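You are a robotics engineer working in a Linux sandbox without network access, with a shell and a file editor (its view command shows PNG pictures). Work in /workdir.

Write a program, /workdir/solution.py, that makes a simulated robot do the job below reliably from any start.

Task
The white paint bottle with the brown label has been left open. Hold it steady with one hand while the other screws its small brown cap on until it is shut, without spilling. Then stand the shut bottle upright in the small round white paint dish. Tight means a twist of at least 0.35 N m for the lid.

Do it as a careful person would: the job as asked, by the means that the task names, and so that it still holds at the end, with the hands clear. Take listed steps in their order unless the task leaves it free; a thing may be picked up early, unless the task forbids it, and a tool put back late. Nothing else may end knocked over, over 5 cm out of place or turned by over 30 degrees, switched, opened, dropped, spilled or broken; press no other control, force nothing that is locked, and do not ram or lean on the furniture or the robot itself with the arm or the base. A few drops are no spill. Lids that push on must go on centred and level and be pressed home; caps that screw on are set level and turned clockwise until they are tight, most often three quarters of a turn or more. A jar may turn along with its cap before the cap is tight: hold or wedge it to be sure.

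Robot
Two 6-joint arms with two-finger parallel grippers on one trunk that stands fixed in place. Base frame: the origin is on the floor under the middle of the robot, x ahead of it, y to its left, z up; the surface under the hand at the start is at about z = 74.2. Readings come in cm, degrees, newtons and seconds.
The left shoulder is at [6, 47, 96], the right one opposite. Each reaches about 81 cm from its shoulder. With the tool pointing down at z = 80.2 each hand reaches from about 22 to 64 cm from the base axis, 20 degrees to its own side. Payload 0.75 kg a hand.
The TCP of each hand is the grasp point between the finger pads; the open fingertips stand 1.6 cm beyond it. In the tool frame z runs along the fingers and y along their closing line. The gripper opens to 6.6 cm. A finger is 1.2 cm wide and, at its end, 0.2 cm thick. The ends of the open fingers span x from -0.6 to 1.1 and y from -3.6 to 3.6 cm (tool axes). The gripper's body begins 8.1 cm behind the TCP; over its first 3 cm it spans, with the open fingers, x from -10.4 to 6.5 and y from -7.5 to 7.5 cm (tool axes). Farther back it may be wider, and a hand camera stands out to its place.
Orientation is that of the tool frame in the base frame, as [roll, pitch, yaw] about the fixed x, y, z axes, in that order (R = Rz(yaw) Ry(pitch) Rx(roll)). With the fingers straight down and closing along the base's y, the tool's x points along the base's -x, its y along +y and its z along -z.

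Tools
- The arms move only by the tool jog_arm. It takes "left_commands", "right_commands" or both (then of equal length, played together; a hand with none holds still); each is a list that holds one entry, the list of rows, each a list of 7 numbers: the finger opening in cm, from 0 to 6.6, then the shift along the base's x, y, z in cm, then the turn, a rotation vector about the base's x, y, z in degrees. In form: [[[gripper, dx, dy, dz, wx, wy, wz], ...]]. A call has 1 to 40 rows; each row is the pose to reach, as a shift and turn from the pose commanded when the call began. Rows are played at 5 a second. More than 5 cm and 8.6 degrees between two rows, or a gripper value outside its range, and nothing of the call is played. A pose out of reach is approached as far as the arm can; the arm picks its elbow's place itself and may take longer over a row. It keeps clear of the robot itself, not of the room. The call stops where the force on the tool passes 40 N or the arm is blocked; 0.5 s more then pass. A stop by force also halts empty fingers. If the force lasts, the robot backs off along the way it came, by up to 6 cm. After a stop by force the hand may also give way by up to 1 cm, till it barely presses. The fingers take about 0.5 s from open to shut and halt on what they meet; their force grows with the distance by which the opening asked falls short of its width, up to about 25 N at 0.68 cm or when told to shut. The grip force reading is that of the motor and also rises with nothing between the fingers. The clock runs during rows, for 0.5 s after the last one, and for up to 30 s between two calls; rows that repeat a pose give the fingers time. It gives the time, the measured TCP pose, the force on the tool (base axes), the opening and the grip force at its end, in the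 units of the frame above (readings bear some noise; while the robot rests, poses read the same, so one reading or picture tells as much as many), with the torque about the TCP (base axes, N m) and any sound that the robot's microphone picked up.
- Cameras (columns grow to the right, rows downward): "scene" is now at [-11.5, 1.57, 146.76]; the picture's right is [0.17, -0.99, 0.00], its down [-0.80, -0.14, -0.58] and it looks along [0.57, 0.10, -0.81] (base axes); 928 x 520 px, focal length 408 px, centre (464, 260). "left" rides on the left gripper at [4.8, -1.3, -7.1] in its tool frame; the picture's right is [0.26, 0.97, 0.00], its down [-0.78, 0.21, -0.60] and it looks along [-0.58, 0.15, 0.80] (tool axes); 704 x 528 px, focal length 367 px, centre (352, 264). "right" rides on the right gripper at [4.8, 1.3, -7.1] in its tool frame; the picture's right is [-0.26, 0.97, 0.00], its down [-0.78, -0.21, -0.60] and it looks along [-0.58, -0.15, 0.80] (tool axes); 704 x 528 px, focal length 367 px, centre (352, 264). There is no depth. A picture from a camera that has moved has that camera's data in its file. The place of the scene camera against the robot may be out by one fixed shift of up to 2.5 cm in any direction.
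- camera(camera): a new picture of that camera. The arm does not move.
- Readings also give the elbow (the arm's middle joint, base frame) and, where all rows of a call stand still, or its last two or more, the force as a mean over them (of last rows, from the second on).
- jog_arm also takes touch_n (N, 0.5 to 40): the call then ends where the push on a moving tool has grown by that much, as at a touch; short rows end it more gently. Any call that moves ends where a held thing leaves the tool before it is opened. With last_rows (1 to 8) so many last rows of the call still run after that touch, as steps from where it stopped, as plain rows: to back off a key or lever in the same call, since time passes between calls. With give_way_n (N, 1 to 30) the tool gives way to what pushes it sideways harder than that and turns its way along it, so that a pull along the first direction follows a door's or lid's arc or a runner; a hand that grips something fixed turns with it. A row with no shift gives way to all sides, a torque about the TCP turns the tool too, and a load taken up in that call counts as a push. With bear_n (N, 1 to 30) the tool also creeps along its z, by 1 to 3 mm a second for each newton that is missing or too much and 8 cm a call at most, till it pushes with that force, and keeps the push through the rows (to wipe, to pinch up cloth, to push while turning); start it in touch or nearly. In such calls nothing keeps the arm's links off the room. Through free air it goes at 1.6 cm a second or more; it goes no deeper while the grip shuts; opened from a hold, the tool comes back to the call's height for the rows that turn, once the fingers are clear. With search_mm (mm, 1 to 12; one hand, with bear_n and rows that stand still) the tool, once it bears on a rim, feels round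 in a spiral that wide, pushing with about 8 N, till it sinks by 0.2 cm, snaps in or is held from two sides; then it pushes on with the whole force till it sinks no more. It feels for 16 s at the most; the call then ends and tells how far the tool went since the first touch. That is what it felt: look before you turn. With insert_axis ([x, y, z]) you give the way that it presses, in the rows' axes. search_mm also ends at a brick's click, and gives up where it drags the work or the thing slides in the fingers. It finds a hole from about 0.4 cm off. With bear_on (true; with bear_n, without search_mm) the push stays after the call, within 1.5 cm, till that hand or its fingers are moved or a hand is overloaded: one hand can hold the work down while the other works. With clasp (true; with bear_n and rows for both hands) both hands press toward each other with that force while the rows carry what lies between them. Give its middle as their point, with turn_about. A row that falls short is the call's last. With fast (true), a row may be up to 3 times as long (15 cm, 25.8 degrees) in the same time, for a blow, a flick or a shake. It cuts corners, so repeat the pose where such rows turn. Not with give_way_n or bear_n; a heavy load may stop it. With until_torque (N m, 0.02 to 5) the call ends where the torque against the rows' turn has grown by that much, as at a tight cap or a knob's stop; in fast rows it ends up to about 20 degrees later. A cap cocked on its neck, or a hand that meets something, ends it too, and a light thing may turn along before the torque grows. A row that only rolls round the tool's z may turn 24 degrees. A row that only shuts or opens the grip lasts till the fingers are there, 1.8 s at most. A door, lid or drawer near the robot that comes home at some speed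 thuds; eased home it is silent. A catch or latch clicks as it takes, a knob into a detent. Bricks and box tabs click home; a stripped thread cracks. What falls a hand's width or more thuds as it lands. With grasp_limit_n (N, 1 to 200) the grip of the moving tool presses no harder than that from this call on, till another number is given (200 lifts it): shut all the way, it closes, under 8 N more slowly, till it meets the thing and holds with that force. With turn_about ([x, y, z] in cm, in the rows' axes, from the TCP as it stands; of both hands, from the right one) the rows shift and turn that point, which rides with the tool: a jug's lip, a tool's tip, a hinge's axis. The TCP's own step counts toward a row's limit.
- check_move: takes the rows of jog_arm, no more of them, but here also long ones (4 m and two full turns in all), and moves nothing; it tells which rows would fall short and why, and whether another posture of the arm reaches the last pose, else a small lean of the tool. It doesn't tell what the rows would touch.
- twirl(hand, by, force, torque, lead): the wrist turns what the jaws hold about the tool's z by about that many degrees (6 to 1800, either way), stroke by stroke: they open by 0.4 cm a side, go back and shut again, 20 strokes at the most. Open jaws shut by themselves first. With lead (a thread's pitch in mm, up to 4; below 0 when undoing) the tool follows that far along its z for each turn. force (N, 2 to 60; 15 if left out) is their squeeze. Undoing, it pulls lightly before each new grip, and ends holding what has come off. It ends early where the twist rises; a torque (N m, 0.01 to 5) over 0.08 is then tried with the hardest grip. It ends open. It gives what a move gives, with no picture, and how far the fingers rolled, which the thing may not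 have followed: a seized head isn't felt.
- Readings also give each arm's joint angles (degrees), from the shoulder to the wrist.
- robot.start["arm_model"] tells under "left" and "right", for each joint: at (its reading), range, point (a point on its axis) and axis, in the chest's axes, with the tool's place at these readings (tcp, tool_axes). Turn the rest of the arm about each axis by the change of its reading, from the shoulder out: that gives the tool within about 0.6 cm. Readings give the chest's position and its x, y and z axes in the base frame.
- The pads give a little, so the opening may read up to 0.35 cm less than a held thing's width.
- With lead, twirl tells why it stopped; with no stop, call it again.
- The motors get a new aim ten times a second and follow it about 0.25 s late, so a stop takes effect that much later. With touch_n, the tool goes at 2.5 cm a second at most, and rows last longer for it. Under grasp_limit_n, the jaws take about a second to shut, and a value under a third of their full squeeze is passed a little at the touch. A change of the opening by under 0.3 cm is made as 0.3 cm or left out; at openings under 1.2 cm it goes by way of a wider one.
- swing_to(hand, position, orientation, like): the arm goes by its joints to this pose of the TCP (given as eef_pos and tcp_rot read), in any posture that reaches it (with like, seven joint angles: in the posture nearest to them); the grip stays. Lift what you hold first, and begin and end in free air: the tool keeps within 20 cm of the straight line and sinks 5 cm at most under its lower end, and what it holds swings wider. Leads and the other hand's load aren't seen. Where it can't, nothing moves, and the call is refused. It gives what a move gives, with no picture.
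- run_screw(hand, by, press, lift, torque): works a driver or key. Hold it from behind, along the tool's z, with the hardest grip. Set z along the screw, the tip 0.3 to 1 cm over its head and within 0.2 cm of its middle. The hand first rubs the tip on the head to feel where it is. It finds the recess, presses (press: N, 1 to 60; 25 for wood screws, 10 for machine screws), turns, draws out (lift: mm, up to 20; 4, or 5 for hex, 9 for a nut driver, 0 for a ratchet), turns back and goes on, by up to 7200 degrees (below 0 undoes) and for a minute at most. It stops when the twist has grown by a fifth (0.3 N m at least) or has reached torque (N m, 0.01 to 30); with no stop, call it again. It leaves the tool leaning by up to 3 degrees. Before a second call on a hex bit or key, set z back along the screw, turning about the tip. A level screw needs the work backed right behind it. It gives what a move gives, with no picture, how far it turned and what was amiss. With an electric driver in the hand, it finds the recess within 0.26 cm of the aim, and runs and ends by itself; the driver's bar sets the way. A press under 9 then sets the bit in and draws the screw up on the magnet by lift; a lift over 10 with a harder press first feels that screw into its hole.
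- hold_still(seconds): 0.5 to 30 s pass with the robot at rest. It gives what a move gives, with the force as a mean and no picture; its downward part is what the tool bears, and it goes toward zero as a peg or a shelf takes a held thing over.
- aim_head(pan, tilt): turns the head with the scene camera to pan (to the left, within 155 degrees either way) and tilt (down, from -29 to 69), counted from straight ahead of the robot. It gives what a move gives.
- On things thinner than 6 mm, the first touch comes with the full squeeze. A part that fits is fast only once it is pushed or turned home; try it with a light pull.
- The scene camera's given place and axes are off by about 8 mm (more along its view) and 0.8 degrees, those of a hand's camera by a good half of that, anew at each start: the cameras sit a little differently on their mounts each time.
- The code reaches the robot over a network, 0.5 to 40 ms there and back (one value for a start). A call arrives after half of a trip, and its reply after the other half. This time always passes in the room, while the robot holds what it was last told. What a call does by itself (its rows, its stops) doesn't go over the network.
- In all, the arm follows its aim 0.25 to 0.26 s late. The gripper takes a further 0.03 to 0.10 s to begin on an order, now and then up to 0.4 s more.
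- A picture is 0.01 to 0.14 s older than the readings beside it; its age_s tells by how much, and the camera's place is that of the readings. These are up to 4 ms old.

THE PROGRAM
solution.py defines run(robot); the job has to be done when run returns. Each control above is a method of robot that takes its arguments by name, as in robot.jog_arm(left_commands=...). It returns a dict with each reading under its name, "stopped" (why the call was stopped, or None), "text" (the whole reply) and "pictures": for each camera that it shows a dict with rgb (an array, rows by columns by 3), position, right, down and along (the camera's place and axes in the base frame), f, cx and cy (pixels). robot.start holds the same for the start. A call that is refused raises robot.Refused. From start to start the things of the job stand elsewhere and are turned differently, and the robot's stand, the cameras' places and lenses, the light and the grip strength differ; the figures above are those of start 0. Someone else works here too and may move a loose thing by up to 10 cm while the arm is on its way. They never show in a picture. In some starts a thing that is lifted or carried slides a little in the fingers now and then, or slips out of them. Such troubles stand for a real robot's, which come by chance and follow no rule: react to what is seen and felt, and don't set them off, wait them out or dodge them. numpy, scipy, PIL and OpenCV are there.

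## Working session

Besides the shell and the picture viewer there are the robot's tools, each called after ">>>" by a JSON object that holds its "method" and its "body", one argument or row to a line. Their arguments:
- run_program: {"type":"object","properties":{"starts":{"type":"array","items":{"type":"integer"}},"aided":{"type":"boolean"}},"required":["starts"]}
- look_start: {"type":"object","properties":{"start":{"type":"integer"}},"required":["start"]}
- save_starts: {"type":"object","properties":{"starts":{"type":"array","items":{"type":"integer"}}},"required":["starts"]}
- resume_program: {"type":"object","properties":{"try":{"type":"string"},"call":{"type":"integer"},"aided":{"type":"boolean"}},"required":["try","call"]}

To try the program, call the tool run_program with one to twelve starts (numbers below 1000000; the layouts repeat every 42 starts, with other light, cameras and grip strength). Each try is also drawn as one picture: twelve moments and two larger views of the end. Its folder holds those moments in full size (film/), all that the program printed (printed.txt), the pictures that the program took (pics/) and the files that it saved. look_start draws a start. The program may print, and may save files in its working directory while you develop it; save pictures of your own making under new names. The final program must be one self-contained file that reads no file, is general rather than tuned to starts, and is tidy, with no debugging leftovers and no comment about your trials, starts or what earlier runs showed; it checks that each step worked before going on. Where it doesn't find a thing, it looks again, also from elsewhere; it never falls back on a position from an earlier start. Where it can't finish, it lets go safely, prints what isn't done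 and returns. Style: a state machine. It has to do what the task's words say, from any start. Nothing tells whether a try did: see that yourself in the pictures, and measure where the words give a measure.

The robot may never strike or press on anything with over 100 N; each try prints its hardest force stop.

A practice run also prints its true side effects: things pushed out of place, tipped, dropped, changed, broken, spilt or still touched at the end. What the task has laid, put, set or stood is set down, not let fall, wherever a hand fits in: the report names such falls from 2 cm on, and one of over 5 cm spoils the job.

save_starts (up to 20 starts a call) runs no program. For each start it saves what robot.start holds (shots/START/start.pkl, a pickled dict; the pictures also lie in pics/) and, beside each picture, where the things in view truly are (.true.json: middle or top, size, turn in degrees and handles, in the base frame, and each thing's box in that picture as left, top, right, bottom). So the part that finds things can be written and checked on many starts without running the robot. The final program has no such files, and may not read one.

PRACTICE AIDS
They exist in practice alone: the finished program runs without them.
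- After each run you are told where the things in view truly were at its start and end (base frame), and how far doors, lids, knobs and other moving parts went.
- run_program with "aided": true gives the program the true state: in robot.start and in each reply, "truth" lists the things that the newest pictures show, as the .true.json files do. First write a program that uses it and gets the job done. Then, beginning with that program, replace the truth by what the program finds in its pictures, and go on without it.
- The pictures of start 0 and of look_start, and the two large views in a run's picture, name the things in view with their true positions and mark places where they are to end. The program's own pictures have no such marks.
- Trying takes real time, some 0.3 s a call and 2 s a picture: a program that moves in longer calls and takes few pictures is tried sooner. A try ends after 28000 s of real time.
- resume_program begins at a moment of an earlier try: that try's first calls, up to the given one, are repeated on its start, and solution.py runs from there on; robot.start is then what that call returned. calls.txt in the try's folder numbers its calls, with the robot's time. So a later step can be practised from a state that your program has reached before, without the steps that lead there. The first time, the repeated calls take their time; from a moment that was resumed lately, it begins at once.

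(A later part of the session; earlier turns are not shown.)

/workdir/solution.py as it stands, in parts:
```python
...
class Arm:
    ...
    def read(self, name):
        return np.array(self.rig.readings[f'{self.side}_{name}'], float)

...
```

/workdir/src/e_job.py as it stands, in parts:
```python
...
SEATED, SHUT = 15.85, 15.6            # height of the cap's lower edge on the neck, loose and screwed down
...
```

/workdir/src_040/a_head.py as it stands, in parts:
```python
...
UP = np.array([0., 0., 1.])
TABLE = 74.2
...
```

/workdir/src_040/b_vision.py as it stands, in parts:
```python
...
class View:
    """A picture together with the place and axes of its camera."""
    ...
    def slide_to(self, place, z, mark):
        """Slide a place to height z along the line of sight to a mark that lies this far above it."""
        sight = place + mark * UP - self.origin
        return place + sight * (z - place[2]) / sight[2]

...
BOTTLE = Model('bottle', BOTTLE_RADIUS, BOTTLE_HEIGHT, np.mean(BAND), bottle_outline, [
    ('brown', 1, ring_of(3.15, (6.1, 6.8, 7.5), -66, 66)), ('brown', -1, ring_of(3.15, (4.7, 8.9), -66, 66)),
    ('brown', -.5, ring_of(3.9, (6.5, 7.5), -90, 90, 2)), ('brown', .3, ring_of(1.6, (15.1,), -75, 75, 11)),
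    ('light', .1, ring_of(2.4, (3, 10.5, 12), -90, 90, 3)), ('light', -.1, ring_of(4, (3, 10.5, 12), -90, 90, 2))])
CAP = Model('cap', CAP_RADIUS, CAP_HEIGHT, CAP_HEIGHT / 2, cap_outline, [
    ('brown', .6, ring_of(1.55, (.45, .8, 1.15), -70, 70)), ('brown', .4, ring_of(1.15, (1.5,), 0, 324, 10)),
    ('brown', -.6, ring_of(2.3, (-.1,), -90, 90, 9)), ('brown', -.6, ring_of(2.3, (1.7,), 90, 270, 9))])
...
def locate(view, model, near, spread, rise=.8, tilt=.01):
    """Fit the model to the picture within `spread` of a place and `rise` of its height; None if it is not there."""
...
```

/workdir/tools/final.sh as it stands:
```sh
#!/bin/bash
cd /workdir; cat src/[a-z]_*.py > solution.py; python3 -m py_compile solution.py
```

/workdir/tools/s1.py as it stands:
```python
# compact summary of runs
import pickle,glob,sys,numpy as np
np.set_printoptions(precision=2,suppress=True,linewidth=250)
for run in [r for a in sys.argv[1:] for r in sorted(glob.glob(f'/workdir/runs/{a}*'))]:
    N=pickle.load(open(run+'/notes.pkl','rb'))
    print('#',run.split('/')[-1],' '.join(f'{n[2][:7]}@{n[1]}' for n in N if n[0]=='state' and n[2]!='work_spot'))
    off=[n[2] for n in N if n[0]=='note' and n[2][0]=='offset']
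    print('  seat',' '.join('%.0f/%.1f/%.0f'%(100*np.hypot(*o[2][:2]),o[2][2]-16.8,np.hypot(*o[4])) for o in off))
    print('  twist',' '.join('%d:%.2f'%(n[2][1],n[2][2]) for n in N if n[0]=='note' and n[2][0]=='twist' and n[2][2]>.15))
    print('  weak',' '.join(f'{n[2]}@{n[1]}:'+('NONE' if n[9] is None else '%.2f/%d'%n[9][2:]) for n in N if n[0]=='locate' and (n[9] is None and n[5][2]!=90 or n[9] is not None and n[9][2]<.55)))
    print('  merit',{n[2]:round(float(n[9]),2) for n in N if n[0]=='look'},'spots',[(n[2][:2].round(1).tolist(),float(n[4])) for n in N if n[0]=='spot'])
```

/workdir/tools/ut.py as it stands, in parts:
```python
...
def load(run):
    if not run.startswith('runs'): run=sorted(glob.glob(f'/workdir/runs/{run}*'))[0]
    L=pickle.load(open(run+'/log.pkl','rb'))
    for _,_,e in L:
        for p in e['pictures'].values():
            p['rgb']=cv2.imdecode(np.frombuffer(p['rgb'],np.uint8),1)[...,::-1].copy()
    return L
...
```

```bash
cd /workdir/tools && python3 s1.py 043 | grep -v -e merit -e twist; python3 - <<'EOF'
import pickle,glob,numpy as np
for r in sorted(glob.glob('/workdir/runs/043*')):
    N=pickle.load(open(r+'/notes.pkl','rb'))
    print(r[-8:],['%.2f/%d'%n[9][2:] if n[9] else None for n in N if n[0]=='locate' and n[2]=='neck'][:6])
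EOF
```

```text
# 043_start254 survey@0 bring_b@9 let_go@25 survey@31 bring_b@40 fetch_c@63 set_cap@73 hold_bo@113 screw_c@124 stand_i@166 finish@215
  seat 110/2.0/0 6/0.9/1 2/0.3/0 13/-0.6/1 8/-0.9/1
  weak cap@9:NONE cap@20:NONE cap@40:NONE cap@51:NONE
# 043_start261 survey@0 bring_b@9 fetch_c@35 set_cap@45 hold_bo@73 screw_c@84 stand_i@122 finish@169
  seat 154/2.0/0 1/0.9/0 4/0.4/0 12/-0.7/3 12/-0.9/4
  weak cap@9:NONE cap@20:NONE
# 043_start262 survey@0 bring_b@9 let_go@22 survey@28 bring_b@40 fetch_c@66 set_cap@76 hold_bo@111 screw_c@122 stand_i@163 finish@198
  seat 338/2.4/1 12/1.0/2 4/0.5/1 9/-0.3/1 6/-0.9/0
  weak cap@9:NONE cap@37:NONE cap@37:NONE cap@51:NONE
# 043_start263 survey@0 bring_b@9 fetch_c@30 set_cap@41 hold_bo@73 screw_c@84 stand_i@125 finish@163
  seat 218/2.2/1 3/0.8/0 5/0.4/1 6/-0.4/1 8/-1.0/1
  weak cap@9:NONE bottle@153:0.52/33
# 043_start264 survey@0 bring_b@9 fetch_c@35 set_cap@45 hold_bo@83 screw_c@94 stand_i@136 let_go@159 survey@166 stand_i@175 finish@210
  seat 260/2.2/1 8/0.9/0 6/0.4/1 3/0.4/1 3/-0.3/2 2/-0.8/2
  weak cap@9:NONE cap@20:NONE dish@210:NONE
# 043_start265 survey@0 bring_b@15 fetch_c@41 set_cap@51 hold_bo@89 screw_c@100 stand_i@136 finish@177
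  seat 259/2.3/0 15/0.9/0 5/0.4/1 5/-0.5/2 8/-1.0/1
  weak cap@9:NONE cap@9:NONE cap@11:NONE
# 043_start266 survey@0 bring_b@9 fetch_c@31 set_cap@41 hold_bo@70 screw_c@81 stand_i@121 finish@168
  seat 255/2.6/0 14/1.2/0 5/0.5/1 13/-0.5/1 15/-0.9/0
  weak cap@9:NONE cap@20:NONE
# 043_start267 survey@0 bring_b@9 fetch_c@33 set_cap@43 hold_bo@88 screw_c@99 stand_i@135 finish@179
  seat 174/2.6/2 4/1.0/0 4/0.4/0 6/0.4/0 6/-0.5/1 15/-0.8/0
  weak cap@9:NONE cap@21:NONE
# 043_start268 survey@0 bring_b@9 fetch_c@37 set_cap@47 hold_bo@77 screw_c@88 stand_i@139 finish@178
  seat 338/2.3/2 10/0.9/1 3/0.5/1 6/-0.6/1 15/-0.8/1
  weak cap@9:NONE
# 043_start269 survey@0 bring_b@9 fetch_c@34 set_cap@44 hold_bo@71 screw_c@82 stand_i@120 finish@161
  seat 235/2.4/1 10/1.0/0 4/0.4/1 8/-0.5/1 18/-0.9/1
  weak cap@9:NONE
# 043_start270 survey@0 bring_b@9 fetch_c@9 set_cap@19 hold_bo@50 screw_c@61 stand_i@103 let_go@124 survey@132 stand_i@141 finish@186
  seat 202/2.2/0 6/1.0/0 5/0.5/0 8/-0.3/1 16/-0.9/1
  weak cap@9:NONE
# 043_start271 survey@0 bring_b@9 let_go@23 survey@29 bring_b@38 fetch_c@69 set_cap@81 hold_bo@126 screw_c@137 stand_i@185 finish@227
  seat 173/2.2/1 10/0.8/0 5/0.5/0 12/-0.1/1 18/0.4/1 4/0.4/1 3/-0.5/1 15/-0.8/1
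  weak cap@9:NONE cap@38:NONE
start254 ['1.00/46', '1.00/46', '0.98/40', '1.00/40']
start261 ['1.00/51', '0.98/50', '0.98/51', '1.00/42']
start262 ['1.00/39', '0.97/38', '0.98/51', '0.97/39']
start263 ['1.00/42', '0.98/42', '0.98/49', '1.00/41']
start264 ['0.96/52', '0.96/52', '0.91/49', '0.95/40', '0.93/43']
start265 ['1.00/41', '1.00/42', '0.96/50', '1.00/40']
start266 ['0.98/44', '0.98/43', '0.93/50', '0.98/41']
start267 ['0.98/56', '1.00/58', '1.00/54', '0.97/39', '0.98/42']
start268 ['0.87/47', '0.89/48', '0.93/50', '0.92/46']
start269 ['0.98/53', '0.98/53', '0.91/31', '0.95/42']
start270 ['1.00/49', '1.00/49', '1.00/51', '1.00/40']
start271 ['1.00/46', '1.00/47', '1.00/50', '1.00/42', '1.00/42', '0.97/39']
```

```bash
cd /workdir/tools && python3 - <<'EOF'
import pickle,glob,numpy as np
np.set_printoptions(precision=1,suppress=True)
n=0
for r in sorted(glob.glob('/workdir/runs/03[6-9]*')+glob.glob('/workdir/runs/04[1-3]*')):
    L=pickle.load(open(r+'/log.pkl','rb')); last={}; P={}; n+=1; shut=False; first=True
    for i,(nm,kw,e) in enumerate(L):
        for a in('left','right'):
            if a+'_eef_pos' in e: P[a]=np.array(e[a+'_eef_pos'])
        for x in e.get('truth') or []:
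            if x['name'] in('lid','sepia wash bottle','paint dish'):
                c=np.array(x['centre']); k=x['name']
                if k in last and np.linalg.norm(c-last[k][1])>1.5 and min(np.linalg.norm(c-p) for p in P.values())>11: print(r[-12:],k,last[k],i,c)
                last[k]=(i,c)
print(n,'runs')
EOF
```

```text
036_start211 sepia wash bottle (141, array([38.8, -6.2, 86.1])) 142 [44.3 -3.5 77.3]
036_start211 lid (141, array([38.8, -6.2, 94.1])) 142 [50.3  1.7 77.3]
036_start215 sepia wash bottle (149, array([29.9, -9.2, 85. ])) 150 [39.  -0.9 77.3]
036_start215 lid (149, array([29.7, -9.1, 92.9])) 150 [46.9  0.3 77.3]
036_start215 sepia wash bottle (150, array([39. , -0.9, 77.3])) 151 [38.7  1.3 77.3]
036_start215 lid (150, array([46.9,  0.3, 77.3])) 151 [46.5  2.5 77.3]
041_start244 paint dish (27, array([39.2,  1.3, 75.4])) 28 [36.6 -1.  75.4]
041_start244 paint dish (29, array([36.6, -1. , 75.4])) 30 [34.6 -2.3 75.4]
041_start250 paint dish (33, array([ 36.6, -13.8,  75.5])) 34 [ 33.  -14.3  75.4]
041_start250 paint dish (35, array([ 33. , -14.3,  75.4])) 36 [ 29.6 -14.7  75.4]
041_start250 paint dish (39, array([ 29.7, -14.7,  75.7])) 40 [ 27.  -14.6  75.4]
76 runs
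```

```bash
cd /workdir && tools/final.sh && grep -n -i -E "NOTE|pickle|open\(|truth|debug|start [0-9]|trial" solution.py; wc -l solution.py; awk 'length>120' solution.py | wc -l; sed -n 1,36p solution.py; sed -n '/^# -* the job/,/def hold_bottle/p' solution.py
```

```text
1292 solution.py
0
"""Screw the cap on the paint bottle and stand the bottle in the paint dish.

One hand brings the bottle to a spot that both arms reach. The left hand sets the cap on the neck
and then holds the bottle while the right one screws the cap tight. The right hand takes the shut
bottle by its body, from above, and stands it in the dish. All things are found in pictures, and
every grasp is steered by the camera of the hand that makes it. When a step fails, the hands put
down what they hold and the job goes on from a new survey of the table.

Lengths are in cm and angles in degrees, in the base frame unless a name says otherwise.
"""
from collections import namedtuple
from contextlib import suppress

import cv2
import numpy as np
from scipy.ndimage import map_coordinates
from scipy.optimize import least_squares
from scipy.spatial.transform import Rotation

UP = np.array([0., 0., 1.])
TABLE = 74.2

BOTTLE_RADIUS, BOTTLE_HEIGHT = 3.17, 16.8
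CAP_RADIUS, CAP_HEIGHT = 1.7, 1.6
DISH_RADIUS, DISH_HEIGHT, DISH_FLOOR = 4.96, 2.3, .4

OPEN = 6.6
WRIST_TO_TCP = 20.
EASY_STRETCH, FULL_STRETCH = 58.5, 59.8    # from the shoulder to the wrist
FINGER_END, FINGER_CORNER = np.array([0, 0, 1.15]), np.array([.96, 0, 1.15])    # in the tool frame
SAFE_HEIGHT = TABLE + 26
PLATFORM_FRONT = 18.


class Setback(Exception):
    """A step did not work; it may be tried again."""
# ---------------------------------------------------------------- the job

# A grip on the bottle's body: the tool point that lies on the axis, its height on the bottle, the width met there,
# and the radius and heights against that point at which the hand's camera looks for a brown edge, from its white side.
Grip = namedtuple('Grip', 'point height width edge_radius edge_heights')
SIDE_GRIP = Grip(np.array([0, 0, -.7]), 9.8, 5.85, BOTTLE_RADIUS, np.arange(0, -6, -.05))
TOP_GRIP = Grip(np.array([.45, 0, 1.15]), 9., 6.15, RING_RADIUS, np.arange(0, 8, .05))
SIDE_PITCH = 6                        # of the left fingers in the side grip
CAP_PITCHES = 58, 44                  # the left hand's grip on the cap, at its steepest and flattest
SEATED, SHUT = 15.85, 15.6            # height of the cap's lower edge on the neck, loose and screwed down
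TIGHT = .35                           # N m; the wrist's reading adds its own friction to this
LOW_LIFT = 1.                         # how far the carried bottle clears what it passes over
LEG = 6.5                             # how far it is carried between two looks
MAX_SETBACKS = 10
MIDDLE_OF_REACH = np.array([48, 0, TABLE])
SPOTS = grid(np.arange(PLATFORM_FRONT, 70, .5), np.arange(-35, 25, .5), [TABLE])


class Job:
    """The state machine: each state does one step, checks it and names the next."""

    def __init__(self, robot):
        self.rig = Rig(robot)
        self.left, self.right = self.rig.left, self.rig.right
        self.bottle = self.cap = self.dish = MIDDLE_OF_REACH    # where the search for each begins
        self.neck = self.table = None
        self.held = None              # the cap's place and axes in the left tool frame
        self.cap_is_on = self.cap_is_tight = self.is_done = False
        self.grip = None              # how the bottle was last taken
        self.mark = self.slide = 0.   # the height of its brown edge against the hand then, and its slide since

    def run(self):
        state, setbacks = self.survey, 0
        while state is not None:
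            try:
                state = state()
            except Setback as setback:
                print(f'{state.__name__}: {setback}')
                setbacks += 1
                self.let_go()
                state = self.survey if setbacks < MAX_SETBACKS else None
        if not self.cap_is_tight:
            print('Not done: the cap is not screwed tight.')
        if not self.is_done:
            print('Not done: the bottle does not stand in the dish.')

    # States

    def survey(self):
        """Get the arms out of the way, find the three things and map the free table."""
        for arm in (self.right, self.left):
            arm.swing(arm.solve(arm.home, pitched(75), 0, np.zeros(3), arm.joints()))
        self.rig.call('aim_head', pan=0, tilt=52)
        view = self.rig.scene_view()
        before = self.find(BOTTLE, view, self.bottle)
        exact = self.look_at(self.left, BOTTLE, before).place
        self.left.park()
        view = self.rig.scene_view()
        self.bottle = self.find(BOTTLE, view, before)
        shift = min(exact - before, exact - self.bottle, key=np.linalg.norm) * [1, 1, 0]
        if np.linalg.norm(shift) < 4.5:
            self.rig.scene_shift += shift
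            view.origin, self.bottle = view.origin + shift, self.bottle + shift
        self.cap_is_on = locate(view, CAP, self.bottle + SEATED * UP, 2, 0) is not None
        self.cap_is_tight &= self.cap_is_on
        view.blank_out(hull_of(BOTTLE, self.bottle))
        self.dish = self.find(DISH, view, self.dish)
        things = [(DISH, self.dish), (BOTTLE, self.bottle)]
        if not self.cap_is_on:
            self.cap = self.find(CAP, view, self.cap)
            things.append((CAP, self.cap))
        self.table = FreeTable(view, self.rig.room, things)
        return self.stand_in_dish if self.cap_is_tight else self.bring_bottle

    def bring_bottle(self):
        """Move the bottle to a spot where both hands can work on it."""
        spot = self.work_spot()
        if level_distance(spot, self.bottle) > 1:
            is_far_from_left = not self.left.reaches(self.bottle + SIDE_GRIP.height * UP, SIDE_PITCH, 51.6)
            if is_far_from_left and self.right.reaches(self.bottle + (BOTTLE_HEIGHT + 4) * UP, 70):
                arm = self.right
                self.take_from_above(spot)
            else:
                arm = self.left
                self.take_bottle()
            self.follow_dish_and_cap()
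            spot = self.work_spot()
            corner, lift = self.way_to(spot, arm)
            self.carry(arm, [corner, spot], lift)
            self.set_down(arm, 0)
            self.release(arm)
            self.bottle = spot
            if arm is self.right:
                arm.park()
        return self.hold_bottle if self.cap_is_on else self.fetch_cap

    def fetch_cap(self):
        left = self.left
        self.cap = self.look_at(left, CAP, self.cap).place
        above_neck = self.bottle + (BOTTLE_HEIGHT + 5) * UP
        pitch = min(left.steepest_pitch(self.cap + CAP_HEIGHT * UP, *CAP_PITCHES),
                    left.steepest_pitch(above_neck, *CAP_PITCHES, stretch=54))
        for distance, spread in ((9, 12), (2.5, 3)):
            if self.blocks_cap(self.bottle, 0):
                raise Setback('the bottle stands too near the cap')
            left.move(left.stand_off(self.cap + .6 * UP, distance + 1.5, pitch), pitched(pitch), within=.4)
            self.cap = self.see(left, CAP, self.cap, spread, level=distance > 5).place
        left.move(self.cap + .45 * UP, pitched(pitch), offset=FINGER_CORNER, step=.6, within=.12)
        self.take(left, 2 * CAP_RADIUS, is_heavy=False)
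        return self.set_cap

    def set_cap(self):
        """Line the cap up with the neck in two views at right angles, and lower it on."""
        left, right = self.left, self.right
        tcp, axes = left.pose()
        self.held = Fit(axes.T @ (self.cap - tcp), axes.T, 0, 0)
        left.rise(TABLE + BOTTLE_HEIGHT + 5.5, step=1.5)
        self.follow_cap(left.camera.look())
        right.travel(right.stand_off(self.bottle + (BOTTLE_HEIGHT + 3) * UP, 15, 0), 55)
        self.bottle = self.see(right, BOTTLE, self.bottle, 12, level=True).place
        self.neck = at_height(self.bottle, TABLE)
        above_neck = self.neck + (BOTTLE_HEIGHT + 2.5) * UP
        left.move(left.stand_off(above_neck, 2.5, 0), offset=self.held.place, step=1.5, within=.3)
        view = left.camera.look(level=True)
        self.follow_neck(view, self.follow_cap(view), 3)
        for _ in range(12):
            self.line_up()
            if self.lower_cap(.45) > .25 and self.lower_cap(1.05) > .55:
                break
            left.nudge(at_height(left.point(self.held.place), self.neck[2] + BOTTLE_HEIGHT + .7), self.held.place, [1])
        else:
            raise Setback('the cap does not go on the neck')
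        self.release(left)
        self.cap_is_on = self.cap_height(right.camera.look()) < SEATED + .4
        if not self.cap_is_on:
            raise Setback('the cap did not stay on the neck')
        right.park()
        return self.hold_bottle

    def line_up(self):
        """Bring the cap level and centred just over the mouth."""
        left = self.left
        for _ in range(8):
            error = self.cap_against_neck()
            tcp, axes = left.pose()
            cap = tcp + axes @ self.held.place
            gap = max(error[2] / 2.5, .4)
            slant = (cap[2] - left.shoulder[2]) / level_distance(cap, left.shoulder)    # of the shoulder's arc down
            shift = gap * (UP - slant * heading(left.shoulder, cap)) - error
            if np.linalg.norm(shift * [1, 1, .25]) < .06 and angle_between(axes @ self.held.axes[:, 2], UP) < 2:
                return
            left.move(cap + shift, self.held.axes[:, 2], offset=self.held.place, step=.5, within=.045)

    def lower_cap(self, depth):
        """Lower the cap by the shoulder alone, which keeps it best in line; gives how far it has gone over the neck."""
        left, mouth = self.left, self.neck[2] + BOTTLE_HEIGHT
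        for attempt in range(2):
            cap = left.point(self.held.place)
            if attempt == 0 or mouth - cap[2] < .6 * depth:
                left.nudge(at_height(cap, mouth - depth), self.held.place, [1], learn=False)
        return -self.cap_against_neck()[2]

    def hold_bottle(self):
```

```bash
cd /workdir/tools && cat > c11.py <<'EOF'
# head-camera test "is the cap on the bottle": fits in the last head view of each run (cap on) and the first survey (cap off)
from vt import *
import os
on,off=[],[]
for r in [r for a in sys.argv[1:] for r in sorted(glob.glob(f'/workdir/runs/{a}*'))]:
    run=os.path.basename(r); N=pickle.load(open(r+'/notes.pkl','rb')); L=load(run)
    S=[n for n in N if n[0]=='locate' and n[2]=='bottle' and L[n[1]][1].get('camera')=='scene' and n[9] is not None]
    for n,out in ((S[min(1,len(S)-1)],off),(S[-1],on)):
        v=View(L[n[1]][2]['pictures']['scene'],n[3],n[4]); b=v.slide_to(n[9][0],TABLE+(.4 if out is on else 0),BOTTLE.mark)
        f=locate(v,CAP,b+SEATED*UP,2,0); out.append(0 if f is None else round(float(f.share),2))
print('on',sorted(on)); print('off',sorted(off))
EOF
python3 c11.py 039 040 041 042 043
```

```text
on [0.69, 0.69, 0.7, 0.7, 0.71, 0.71, 0.72, 0.72, 0.72, 0.74, 0.74, 0.74, 0.74, 0.74, 0.74, 0.74, 0.75, 0.75, 0.75, 0.75, 0.75, 0.75, 0.75, 0.75, 0.75, 0.76, 0.76, 0.76, 0.76, 0.76, 0.76, 0.76, 0.76, 0.76, 0.76, 0.76, 0.76, 0.76, 0.76, 0.76, 0.78, 0.78, 0.78, 0.78, 0.78, 0.79, 0.79, 0.79, 0.79, 0.79, 0.79, 0.79, 0.8, 0.8, 0.8, 0.8, 0.8, 0.81, 0.84, 0.91]
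off [0, 0, 0, 0, 0, 0, 0, 0, 0, 0, 0, 0, 0, 0, 0, 0, 0, 0, 0, 0, 0, 0, 0, 0, 0, 0, 0, 0, 0, 0, 0, 0, 0, 0, 0, 0, 0, 0, 0, 0, 0, 0, 0, 0, 0, 0, 0, 0, 0, 0, 0, 0, 0, 0, 0, 0, 0, 0, 0, 0]
```

>>> {"method": "run_program", "body": {
  "starts": [300,301,302,303,304,305,306,307,308,309,310,311]
}}

```text
start 300: the program ran to its end; ended at 339 s after 198 calls; force stops 0; side effects: none; picture: runs/044_start300/film.png
truly, at the start (base frame, cm): sepia wash bottle middle [53.2, 7.0, 82.6], turned -90.0 degrees; paint dish middle [30.7, -7.5, 75.4], turned -37.0 degrees; flatbed scanner scan button middle [44.0, -22.8, 83.5], slid to -0.0 (shut 0.0, open 0.2); lid middle [58.0, 12.8, 75.0], turned -45.0 degrees
truly, at the end (base frame, cm): sepia wash bottle middle [30.7, -7.4, 83.0], turned -98.0 degrees; paint dish middle [30.7, -7.5, 75.4], turned -37.0 degrees; lid middle [30.7, -7.4, 91.0], turned 19.0 degrees; flatbed scanner scan button middle [44.0, -22.8, 83.5], slid to -0.0 (shut 0.0, open 0.2)
truly, parts that move: flatbed scanner scan button slides from 0 (shut) to 2 (open) mm: -0 at the start, -0 to -0 on the way, -0 at the end; scanner lid turns from 0 (shut) to 80 (open) degrees: -0 at the start, -0 to -0 on the way, -0 at the end
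bring_bottle: the bottle slides in the fingers

start 301: the program ran to its end; ended at 438 s after 242 calls; force stops 0; side effects: none; picture: runs/044_start301/film.png
truly, at the start (base frame, cm): sepia wash bottle middle [57.1, -0.5, 82.6], turned 149.0 degrees; paint dish middle [28.1, -14.4, 75.4], turned -162.0 degrees; flatbed scanner scan button middle [40.4, -26.3, 83.5], slid to -0.0 (shut 0.0, open 0.2); lid middle [54.4, 9.2, 75.0], turned -45.0 degrees
truly, at the end (base frame, cm): sepia wash bottle middle [28.2, -14.3, 83.0], turned 129.0 degrees; paint dish middle [28.1, -14.4, 75.4], turned -162.0 degrees; lid middle [28.2, -14.3, 91.0], turned 28.0 degrees; flatbed scanner scan button middle [40.4, -26.3, 83.5], slid to -0.0 (shut 0.0, open 0.2)
truly, parts that move: flatbed scanner scan button slides from 0 (shut) to 2 (open) mm: -0 at the start, -0 to -0 on the way, -0 at the end; scanner lid turns from 0 (shut) to 80 (open) degrees: -0 at the start, -0 to -0 on the way, -0 at the end
bring_bottle: the bottle slides in the fingers
bring_bottle: the bottle slides in the fingers

start 302: the program ran to its end; ended at 383 s after 229 calls; force stops 0; side effects: none; picture: runs/044_start302/film.png
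truly, at the start (base frame, cm): sepia wash bottle middle [51.0, 0.5, 82.6], turned 125.0 degrees; paint dish middle [44.3, -17.4, 75.4], turned -54.0 degrees; flatbed scanner scan button middle [47.5, -26.3, 83.5], slid to -0.0 (shut 0.0, open 0.2); scanner lid middle [74.9, -28.2, 85.0], turned to -0.0 degrees (shut 0.0, open 80.0)
truly, at the end (base frame, cm): sepia wash bottle middle [44.0, -17.3, 83.0], turned 100.0 degrees; paint dish middle [44.3, -17.4, 75.4], turned -54.0 degrees; lid middle [44.0, -17.3, 91.0], turned 15.0 degrees; flatbed scanner scan button middle [47.5, -26.3, 83.5], slid to -0.0 (shut 0.0, open 0.2)
truly, parts that move: flatbed scanner scan button slides from 0 (shut) to 2 (open) mm: -0 at the start, -0 to -0 on the way, -0 at the end; scanner lid turns from 0 (shut) to 80 (open) degrees: -0 at the start, -0 to -0 on the way, -0 at the end

start 303: the program ran to its end; ended at 341 s after 202 calls; force stops 0; side effects: none; picture: runs/044_start303/film.png
truly, at the start (base frame, cm): sepia wash bottle middle [54.7, 3.4, 82.6], turned 138.0 degrees; paint dish middle [36.7, -23.1, 75.4], turned 119.0 degrees; flatbed scanner scan button middle [47.5, -26.3, 83.5], slid to -0.0 (shut 0.0, open 0.2); lid middle [61.5, 9.2, 75.0], turned -45.0 degrees; scanner lid middle [74.9, -28.2, 85.0], turned to -0.0 degrees (shut 0.0, open 80.0)
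truly, at the end (base frame, cm): sepia wash bottle middle [36.8, -22.9, 83.0], turned 113.0 degrees; paint dish middle [36.7, -23.1, 75.4], turned 119.0 degrees; lid middle [36.8, -22.9, 91.0], turned 9.0 degrees; flatbed scanner scan button middle [47.5, -26.3, 83.5], slid to -0.0 (shut 0.0, open 0.2)
truly, parts that move: flatbed scanner scan button slides from 0 (shut) to 2 (open) mm: -0 at the start, -0 to -0 on the way, -0 at the end; scanner lid turns from 0 (shut) to 80 (open) degrees: -0 at the start, -0 to -0 on the way, -0 at the end

start 304: the program ran to its end; ended at 324 s after 181 calls; force stops 0; side effects: none; picture: runs/044_start304/film.png
truly, at the start (base frame, cm): sepia wash bottle middle [49.1, 13.9, 82.6], turned -38.0 degrees; paint dish middle [39.3, -7.2, 75.4], turned -51.0 degrees; flatbed scanner scan button middle [44.0, -22.8, 83.5], slid to -0.0 (shut 0.0, open 0.2); lid middle [58.0, 12.7, 75.0], turned -45.0 degrees; scanner lid middle [71.3, -24.7, 85.0], turned to -0.0 degrees (shut 0.0, open 80.0)
truly, at the end (base frame, cm): sepia wash bottle middle [39.3, -7.0, 83.0], turned -78.0 degrees; paint dish middle [39.3, -7.2, 75.4], turned -51.0 degrees; flatbed scanner scan button middle [44.0, -22.8, 83.5], slid to -0.0 (shut 0.0, open 0.2); lid middle [39.3, -7.0, 91.0], turned 10.0 degrees
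truly, parts that move: flatbed scanner scan button slides from 0 (shut) to 2 (open) mm: -0 at the start, -0 to -0 on the way, -0 at the end; scanner lid turns from 0 (shut) to 80 (open) degrees: -0 at the start, -0 to -0 on the way, -0 at the end

start 305: the program ran to its end; ended at 320 s after 189 calls; force stops 0; side effects: none; picture: runs/044_start305/film.png
truly, at the start (base frame, cm): sepia wash bottle middle [37.7, 0.2, 82.6], turned -97.0 degrees; paint dish middle [32.9, -15.9, 75.4], turned -65.0 degrees; flatbed scanner scan button middle [36.9, -29.8, 83.5], slid to -0.0 (shut 0.0, open 0.2); lid middle [50.9, 5.7, 75.0], turned -45.0 degrees; scanner lid middle [64.3, -31.7, 85.0], turned to -0.0 degrees (shut 0.0, open 80.0)
truly, at the end (base frame, cm): sepia wash bottle middle [32.8, -15.8, 83.0], turned -106.0 degrees; paint dish middle [32.9, -15.9, 75.4], turned -65.0 degrees; lid middle [32.8, -15.8, 91.0], turned 34.0 degrees; flatbed scanner scan button middle [36.9, -29.8, 83.5], slid to -0.0 (shut 0.0, open 0.2); scanner lid middle [64.3, -31.7, 85.0], turned to -0.0 degrees (shut 0.0, open 80.0)
truly, parts that move: flatbed scanner scan button slides from 0 (shut) to 2 (open) mm: -0 at the start, -0 to -0 on the way, -0 at the end; scanner lid turns from 0 (shut) to 80 (open) degrees: -0 at the start, -0 to -0 on the way, -0 at the end

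start 306: the program ran to its end; ended at 316 s after 180 calls; force stops 0; side effects: none; picture: runs/044_start306/film.png
truly, at the start (base frame, cm): sepia wash bottle middle [53.2, 5.4, 82.6], turned 144.0 degrees; paint dish middle [35.6, 0.4, 75.4], turned 52.0 degrees; flatbed scanner scan button middle [44.0, -22.8, 83.5], slid to -0.0 (shut 0.0, open 0.2); lid middle [58.0, 12.7, 75.0], turned -45.0 degrees; scanner lid middle [71.3, -24.7, 85.0], turned to -0.0 degrees (shut 0.0, open 80.0)
truly, at the end (base frame, cm): sepia wash bottle middle [35.4, 0.3, 83.0], turned 140.0 degrees; paint dish middle [35.6, 0.4, 75.4], turned 52.0 degrees; flatbed scanner scan button middle [44.0, -22.8, 83.5], slid to -0.0 (shut 0.0, open 0.2); lid middle [35.4, 0.3, 91.0], turned 42.0 degrees
truly, parts that move: flatbed scanner scan button slides from 0 (shut) to 2 (open) mm: -0 at the start, -0 to -0 on the way, -0 at the end; scanner lid turns from 0 (shut) to 80 (open) degrees: -0 at the start, -0 to -0 on the way, -0 at the end

start 307: the program ran to its end; ended at 511 s after 280 calls; force stops 0; side effects: none; picture: runs/044_start307/film.png
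truly, at the start (base frame, cm): sepia wash bottle middle [45.4, 10.6, 82.6], turned 121.0 degrees; paint dish middle [35.2, -11.3, 75.4], turned -166.0 degrees; flatbed scanner scan button middle [40.4, -26.3, 83.5], slid to -0.0 (shut 0.0, open 0.2); lid middle [54.4, 9.2, 75.0], turned -45.0 degrees
truly, at the end (base frame, cm): sepia wash bottle middle [35.2, -11.0, 83.0], turned 95.0 degrees; paint dish middle [35.2, -11.3, 75.4], turned -166.0 degrees; lid middle [35.2, -11.0, 91.0], turned 25.0 degrees; flatbed scanner scan button middle [40.4, -26.3, 83.5], slid to -0.0 (shut 0.0, open 0.2)
truly, parts that move: flatbed scanner scan button slides from 0 (shut) to 2 (open) mm: -0 at the start, -0 to -0 on the way, -0 at the end; scanner lid turns from 0 (shut) to 80 (open) degrees: -0 at the start, -0 to -0 on the way, -0 at the end
bring_bottle: the bottle slides in the fingers
bring_bottle: the bottle slides in the fingers
bring_bottle: the bottle slides in the fingers

start 308: the program ran to its end; ended at 308 s after 176 calls; force stops 0; side effects: none; picture: runs/044_start308/film.png
truly, at the start (base frame, cm): sepia wash bottle middle [44.2, -4.7, 82.6], turned -83.0 degrees; paint dish middle [36.5, -18.0, 75.4], turned -100.0 degrees; flatbed scanner scan button middle [36.9, -29.8, 83.5], slid to -0.0 (shut 0.0, open 0.2); scanner lid middle [64.3, -31.7, 85.0], turned to -0.0 degrees (shut 0.0, open 80.0); lid middle [50.9, 5.7, 75.0], turned -45.0 degrees
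truly, at the end (base frame, cm): sepia wash bottle middle [36.4, -17.8, 83.0], turned -93.0 degrees; paint dish middle [36.5, -18.0, 75.4], turned -100.0 degrees; lid middle [36.4, -17.8, 91.0], turned 32.0 degrees; flatbed scanner scan button middle [36.9, -29.8, 83.5], slid to -0.0 (shut 0.0, open 0.2); scanner lid middle [64.3, -31.7, 85.0], turned to -0.0 degrees (shut 0.0, open 80.0)
truly, parts that move: flatbed scanner scan button slides from 0 (shut) to 2 (open) mm: -0 at the start, -0 to -0 on the way, -0 at the end; scanner lid turns from 0 (shut) to 80 (open) degrees: -0 at the start, -0 to -0 on the way, -0 at the end

start 309: the program ran to its end; ended at 297 s after 166 calls; force stops 0; side effects: none; picture: runs/044_start309/film.png
truly, at the start (base frame, cm): sepia wash bottle middle [50.5, -4.9, 82.6], turned -145.0 degrees; paint dish middle [31.1, -5.8, 75.4], turned -41.0 degrees; flatbed scanner scan button middle [40.4, -26.3, 83.5], slid to -0.0 (shut 0.0, open 0.2); lid middle [54.4, 9.2, 75.0], turned -45.0 degrees; scanner lid middle [67.8, -28.2, 85.0], turned to -0.0 degrees (shut 0.0, open 80.0)
truly, at the end (base frame, cm): sepia wash bottle middle [31.2, -5.4, 83.0], turned -141.0 degrees; paint dish middle [31.1, -5.8, 75.4], turned -41.0 degrees; flatbed scanner scan button middle [40.4, -26.3, 83.5], slid to -0.0 (shut 0.0, open 0.2); lid middle [31.2, -5.4, 91.0], turned 43.0 degrees
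truly, parts that move: flatbed scanner scan button slides from 0 (shut) to 2 (open) mm: -0 at the start, -0 to -0 on the way, -0 at the end; scanner lid turns from 0 (shut) to 80 (open) degrees: -0 at the start, -0 to -0 on the way, -0 at the end

start 310: the program ran to its end; ended at 316 s after 175 calls; force stops 0; side effects: none; picture: runs/044_start310/film.png
truly, at the start (base frame, cm): sepia wash bottle middle [64.2, 13.7, 82.6], turned -178.0 degrees; paint dish middle [33.5, -5.1, 75.4], turned -79.0 degrees; flatbed scanner scan button middle [40.4, -26.3, 83.5], slid to -0.0 (shut 0.0, open 0.2); lid middle [54.4, 9.2, 75.0], turned -45.0 degrees; scanner lid middle [67.8, -28.2, 85.0], turned to -0.0 degrees (shut 0.0, open 80.0)
truly, at the end (base frame, cm): sepia wash bottle middle [33.4, -5.1, 83.0], turned 151.0 degrees; paint dish middle [33.5, -5.1, 75.4], turned -79.0 degrees; flatbed scanner scan button middle [40.4, -26.3, 83.5], slid to -0.0 (shut 0.0, open 0.2); lid middle [33.4, -5.1, 91.0], turned 30.0 degrees; scanner lid middle [67.8, -28.2, 85.0], turned to -0.0 degrees (shut 0.0, open 80.0)
truly, parts that move: flatbed scanner scan button slides from 0 (shut) to 2 (open) mm: -0 at the start, -0 to -0 on the way, -0 at the end; scanner lid turns from 0 (shut) to 80 (open) degrees: -0 at the start, -0 to -0 on the way, -0 at the end; printer paper drawer slides from 0 (shut) to 306 (open) mm: 0 at the start, 0 to 0 on the way, 0 at the end

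start 311: the program ran to its end; ended at 344 s after 207 calls; force stops 0; side effects: none; picture: runs/044_start311/film.png
truly, at the start (base frame, cm): sepia wash bottle middle [44.0, 8.3, 82.6], turned 146.0 degrees; paint dish middle [35.4, -7.8, 75.4], turned 5.0 degrees; flatbed scanner scan button middle [36.9, -29.8, 83.5], slid to -0.0 (shut 0.0, open 0.2); lid middle [50.9, 5.7, 75.0], turned -45.0 degrees; scanner lid middle [64.3, -31.7, 85.0], turned to -0.0 degrees (shut 0.0, open 80.0)
truly, at the end (base frame, cm): sepia wash bottle middle [35.2, -7.7, 83.0], turned 145.0 degrees; paint dish middle [35.4, -7.8, 75.4], turned 5.0 degrees; flatbed scanner scan button middle [36.9, -29.8, 83.5], slid to -0.0 (shut 0.0, open 0.2); lid middle [35.2, -7.7, 91.0], turned 29.0 degrees; scanner lid middle [64.3, -31.7, 85.0], turned to -0.0 degrees (shut 0.0, open 80.0)
truly, parts that move: flatbed scanner scan button slides from 0 (shut) to 2 (open) mm: -0 at the start, -0 to -0 on the way, -0 at the end; scanner lid turns from 0 (shut) to 80 (open) degrees: -0 at the start, -0 to -0 on the way, -0 at the end
```

```bash
cd /workdir/runs/044_start307 && ls; ls pics | head -30 | tr '\n' ' '; sed -n 15,40p calls.txt | cut -c1-220
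```

```text
calls.txt
film
film.png
pics
printed.txt
solution.py
000_left.json 000_left.png 000_right.json 000_right.png 000_scene.json 000_scene.png 004_scene.json 004_scene.png 007_left.json 007_left.png 010_scene.json 010_scene.png 013_left.json 013_left.png 016_left.json 016_left.png 018_left.json 018_left.png 022_left.json 022_left.png 023_scene.json 023_scene.png 025_left.json 025_left.png 038_scene.json 038_scene.png 041_left.json 041_left.png 044_scene.json 044_scene.png 15 26.4 s jog_arm
16 26.5 s camera
17 30.0 s jog_arm
18 33.4 s jog_arm
19 33.4 s camera
20 33.5 s camera
21 36.2 s jog_arm
22 36.2 s camera
23 38.0 s jog_arm
24 39.8 s jog_arm
25 44.5 s jog_arm
26 45.7 s jog_arm
27 49.0 s jog_arm
28 57.2 s jog_arm
29 58.0 s swing_to
30 58.8 s swing_to
31 59.8 s aim_head
32 59.8 s camera
33 62.8 s jog_arm
34 64.2 s jog_arm
35 64.2 s camera
36 67.2 s jog_arm
37 67.2 s camera
38 70.6 s jog_arm
39 70.6 s camera
40 73.6 s jog_arm
```

View /workdir/runs/044_start307/film.png

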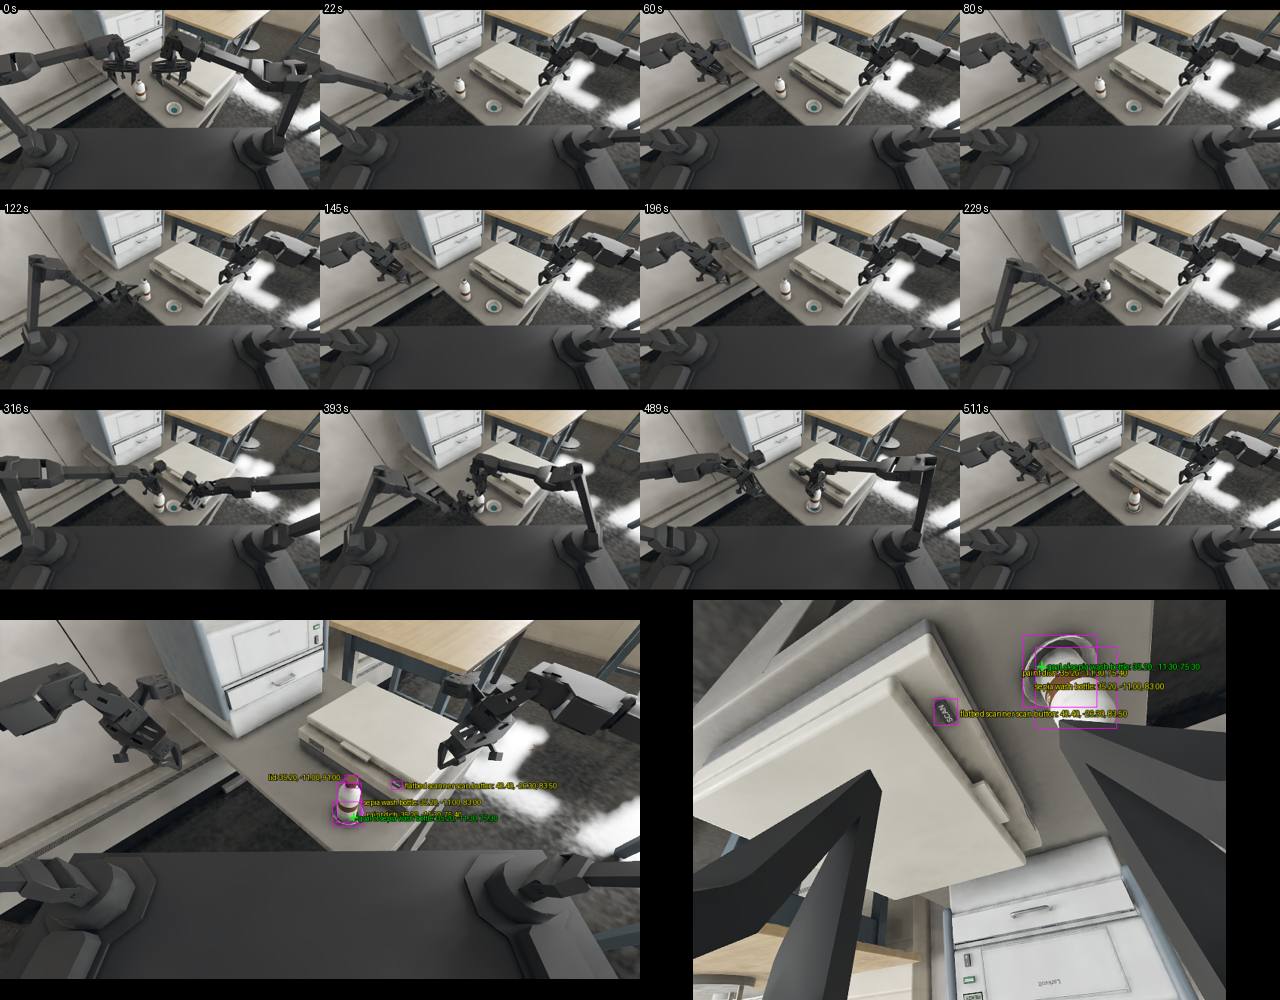

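```bash
cd /workdir && cat tools/final.sh && wc -l solution.py && md5sum solution.py && grep -nE "open\(|pickle|NOTE|truth|imwrite|\.save\(" solution.py; ls runs | tail -15; python -c "import ast;ast.parse(open('solution.py').read());print('ok')"
```

```text
#!/bin/bash
cd /workdir; cat src/[a-z]_*.py > solution.py; python3 -m py_compile solution.py
1292 solution.py
fdf710b6411fa3a78b8d3a445966e140  solution.py
043_start269
043_start270
043_start271
044_start300
044_start301
044_start302
044_start303
044_start304
044_start305
044_start306
044_start307
044_start308
044_start309
044_start310
044_start311
ok
```

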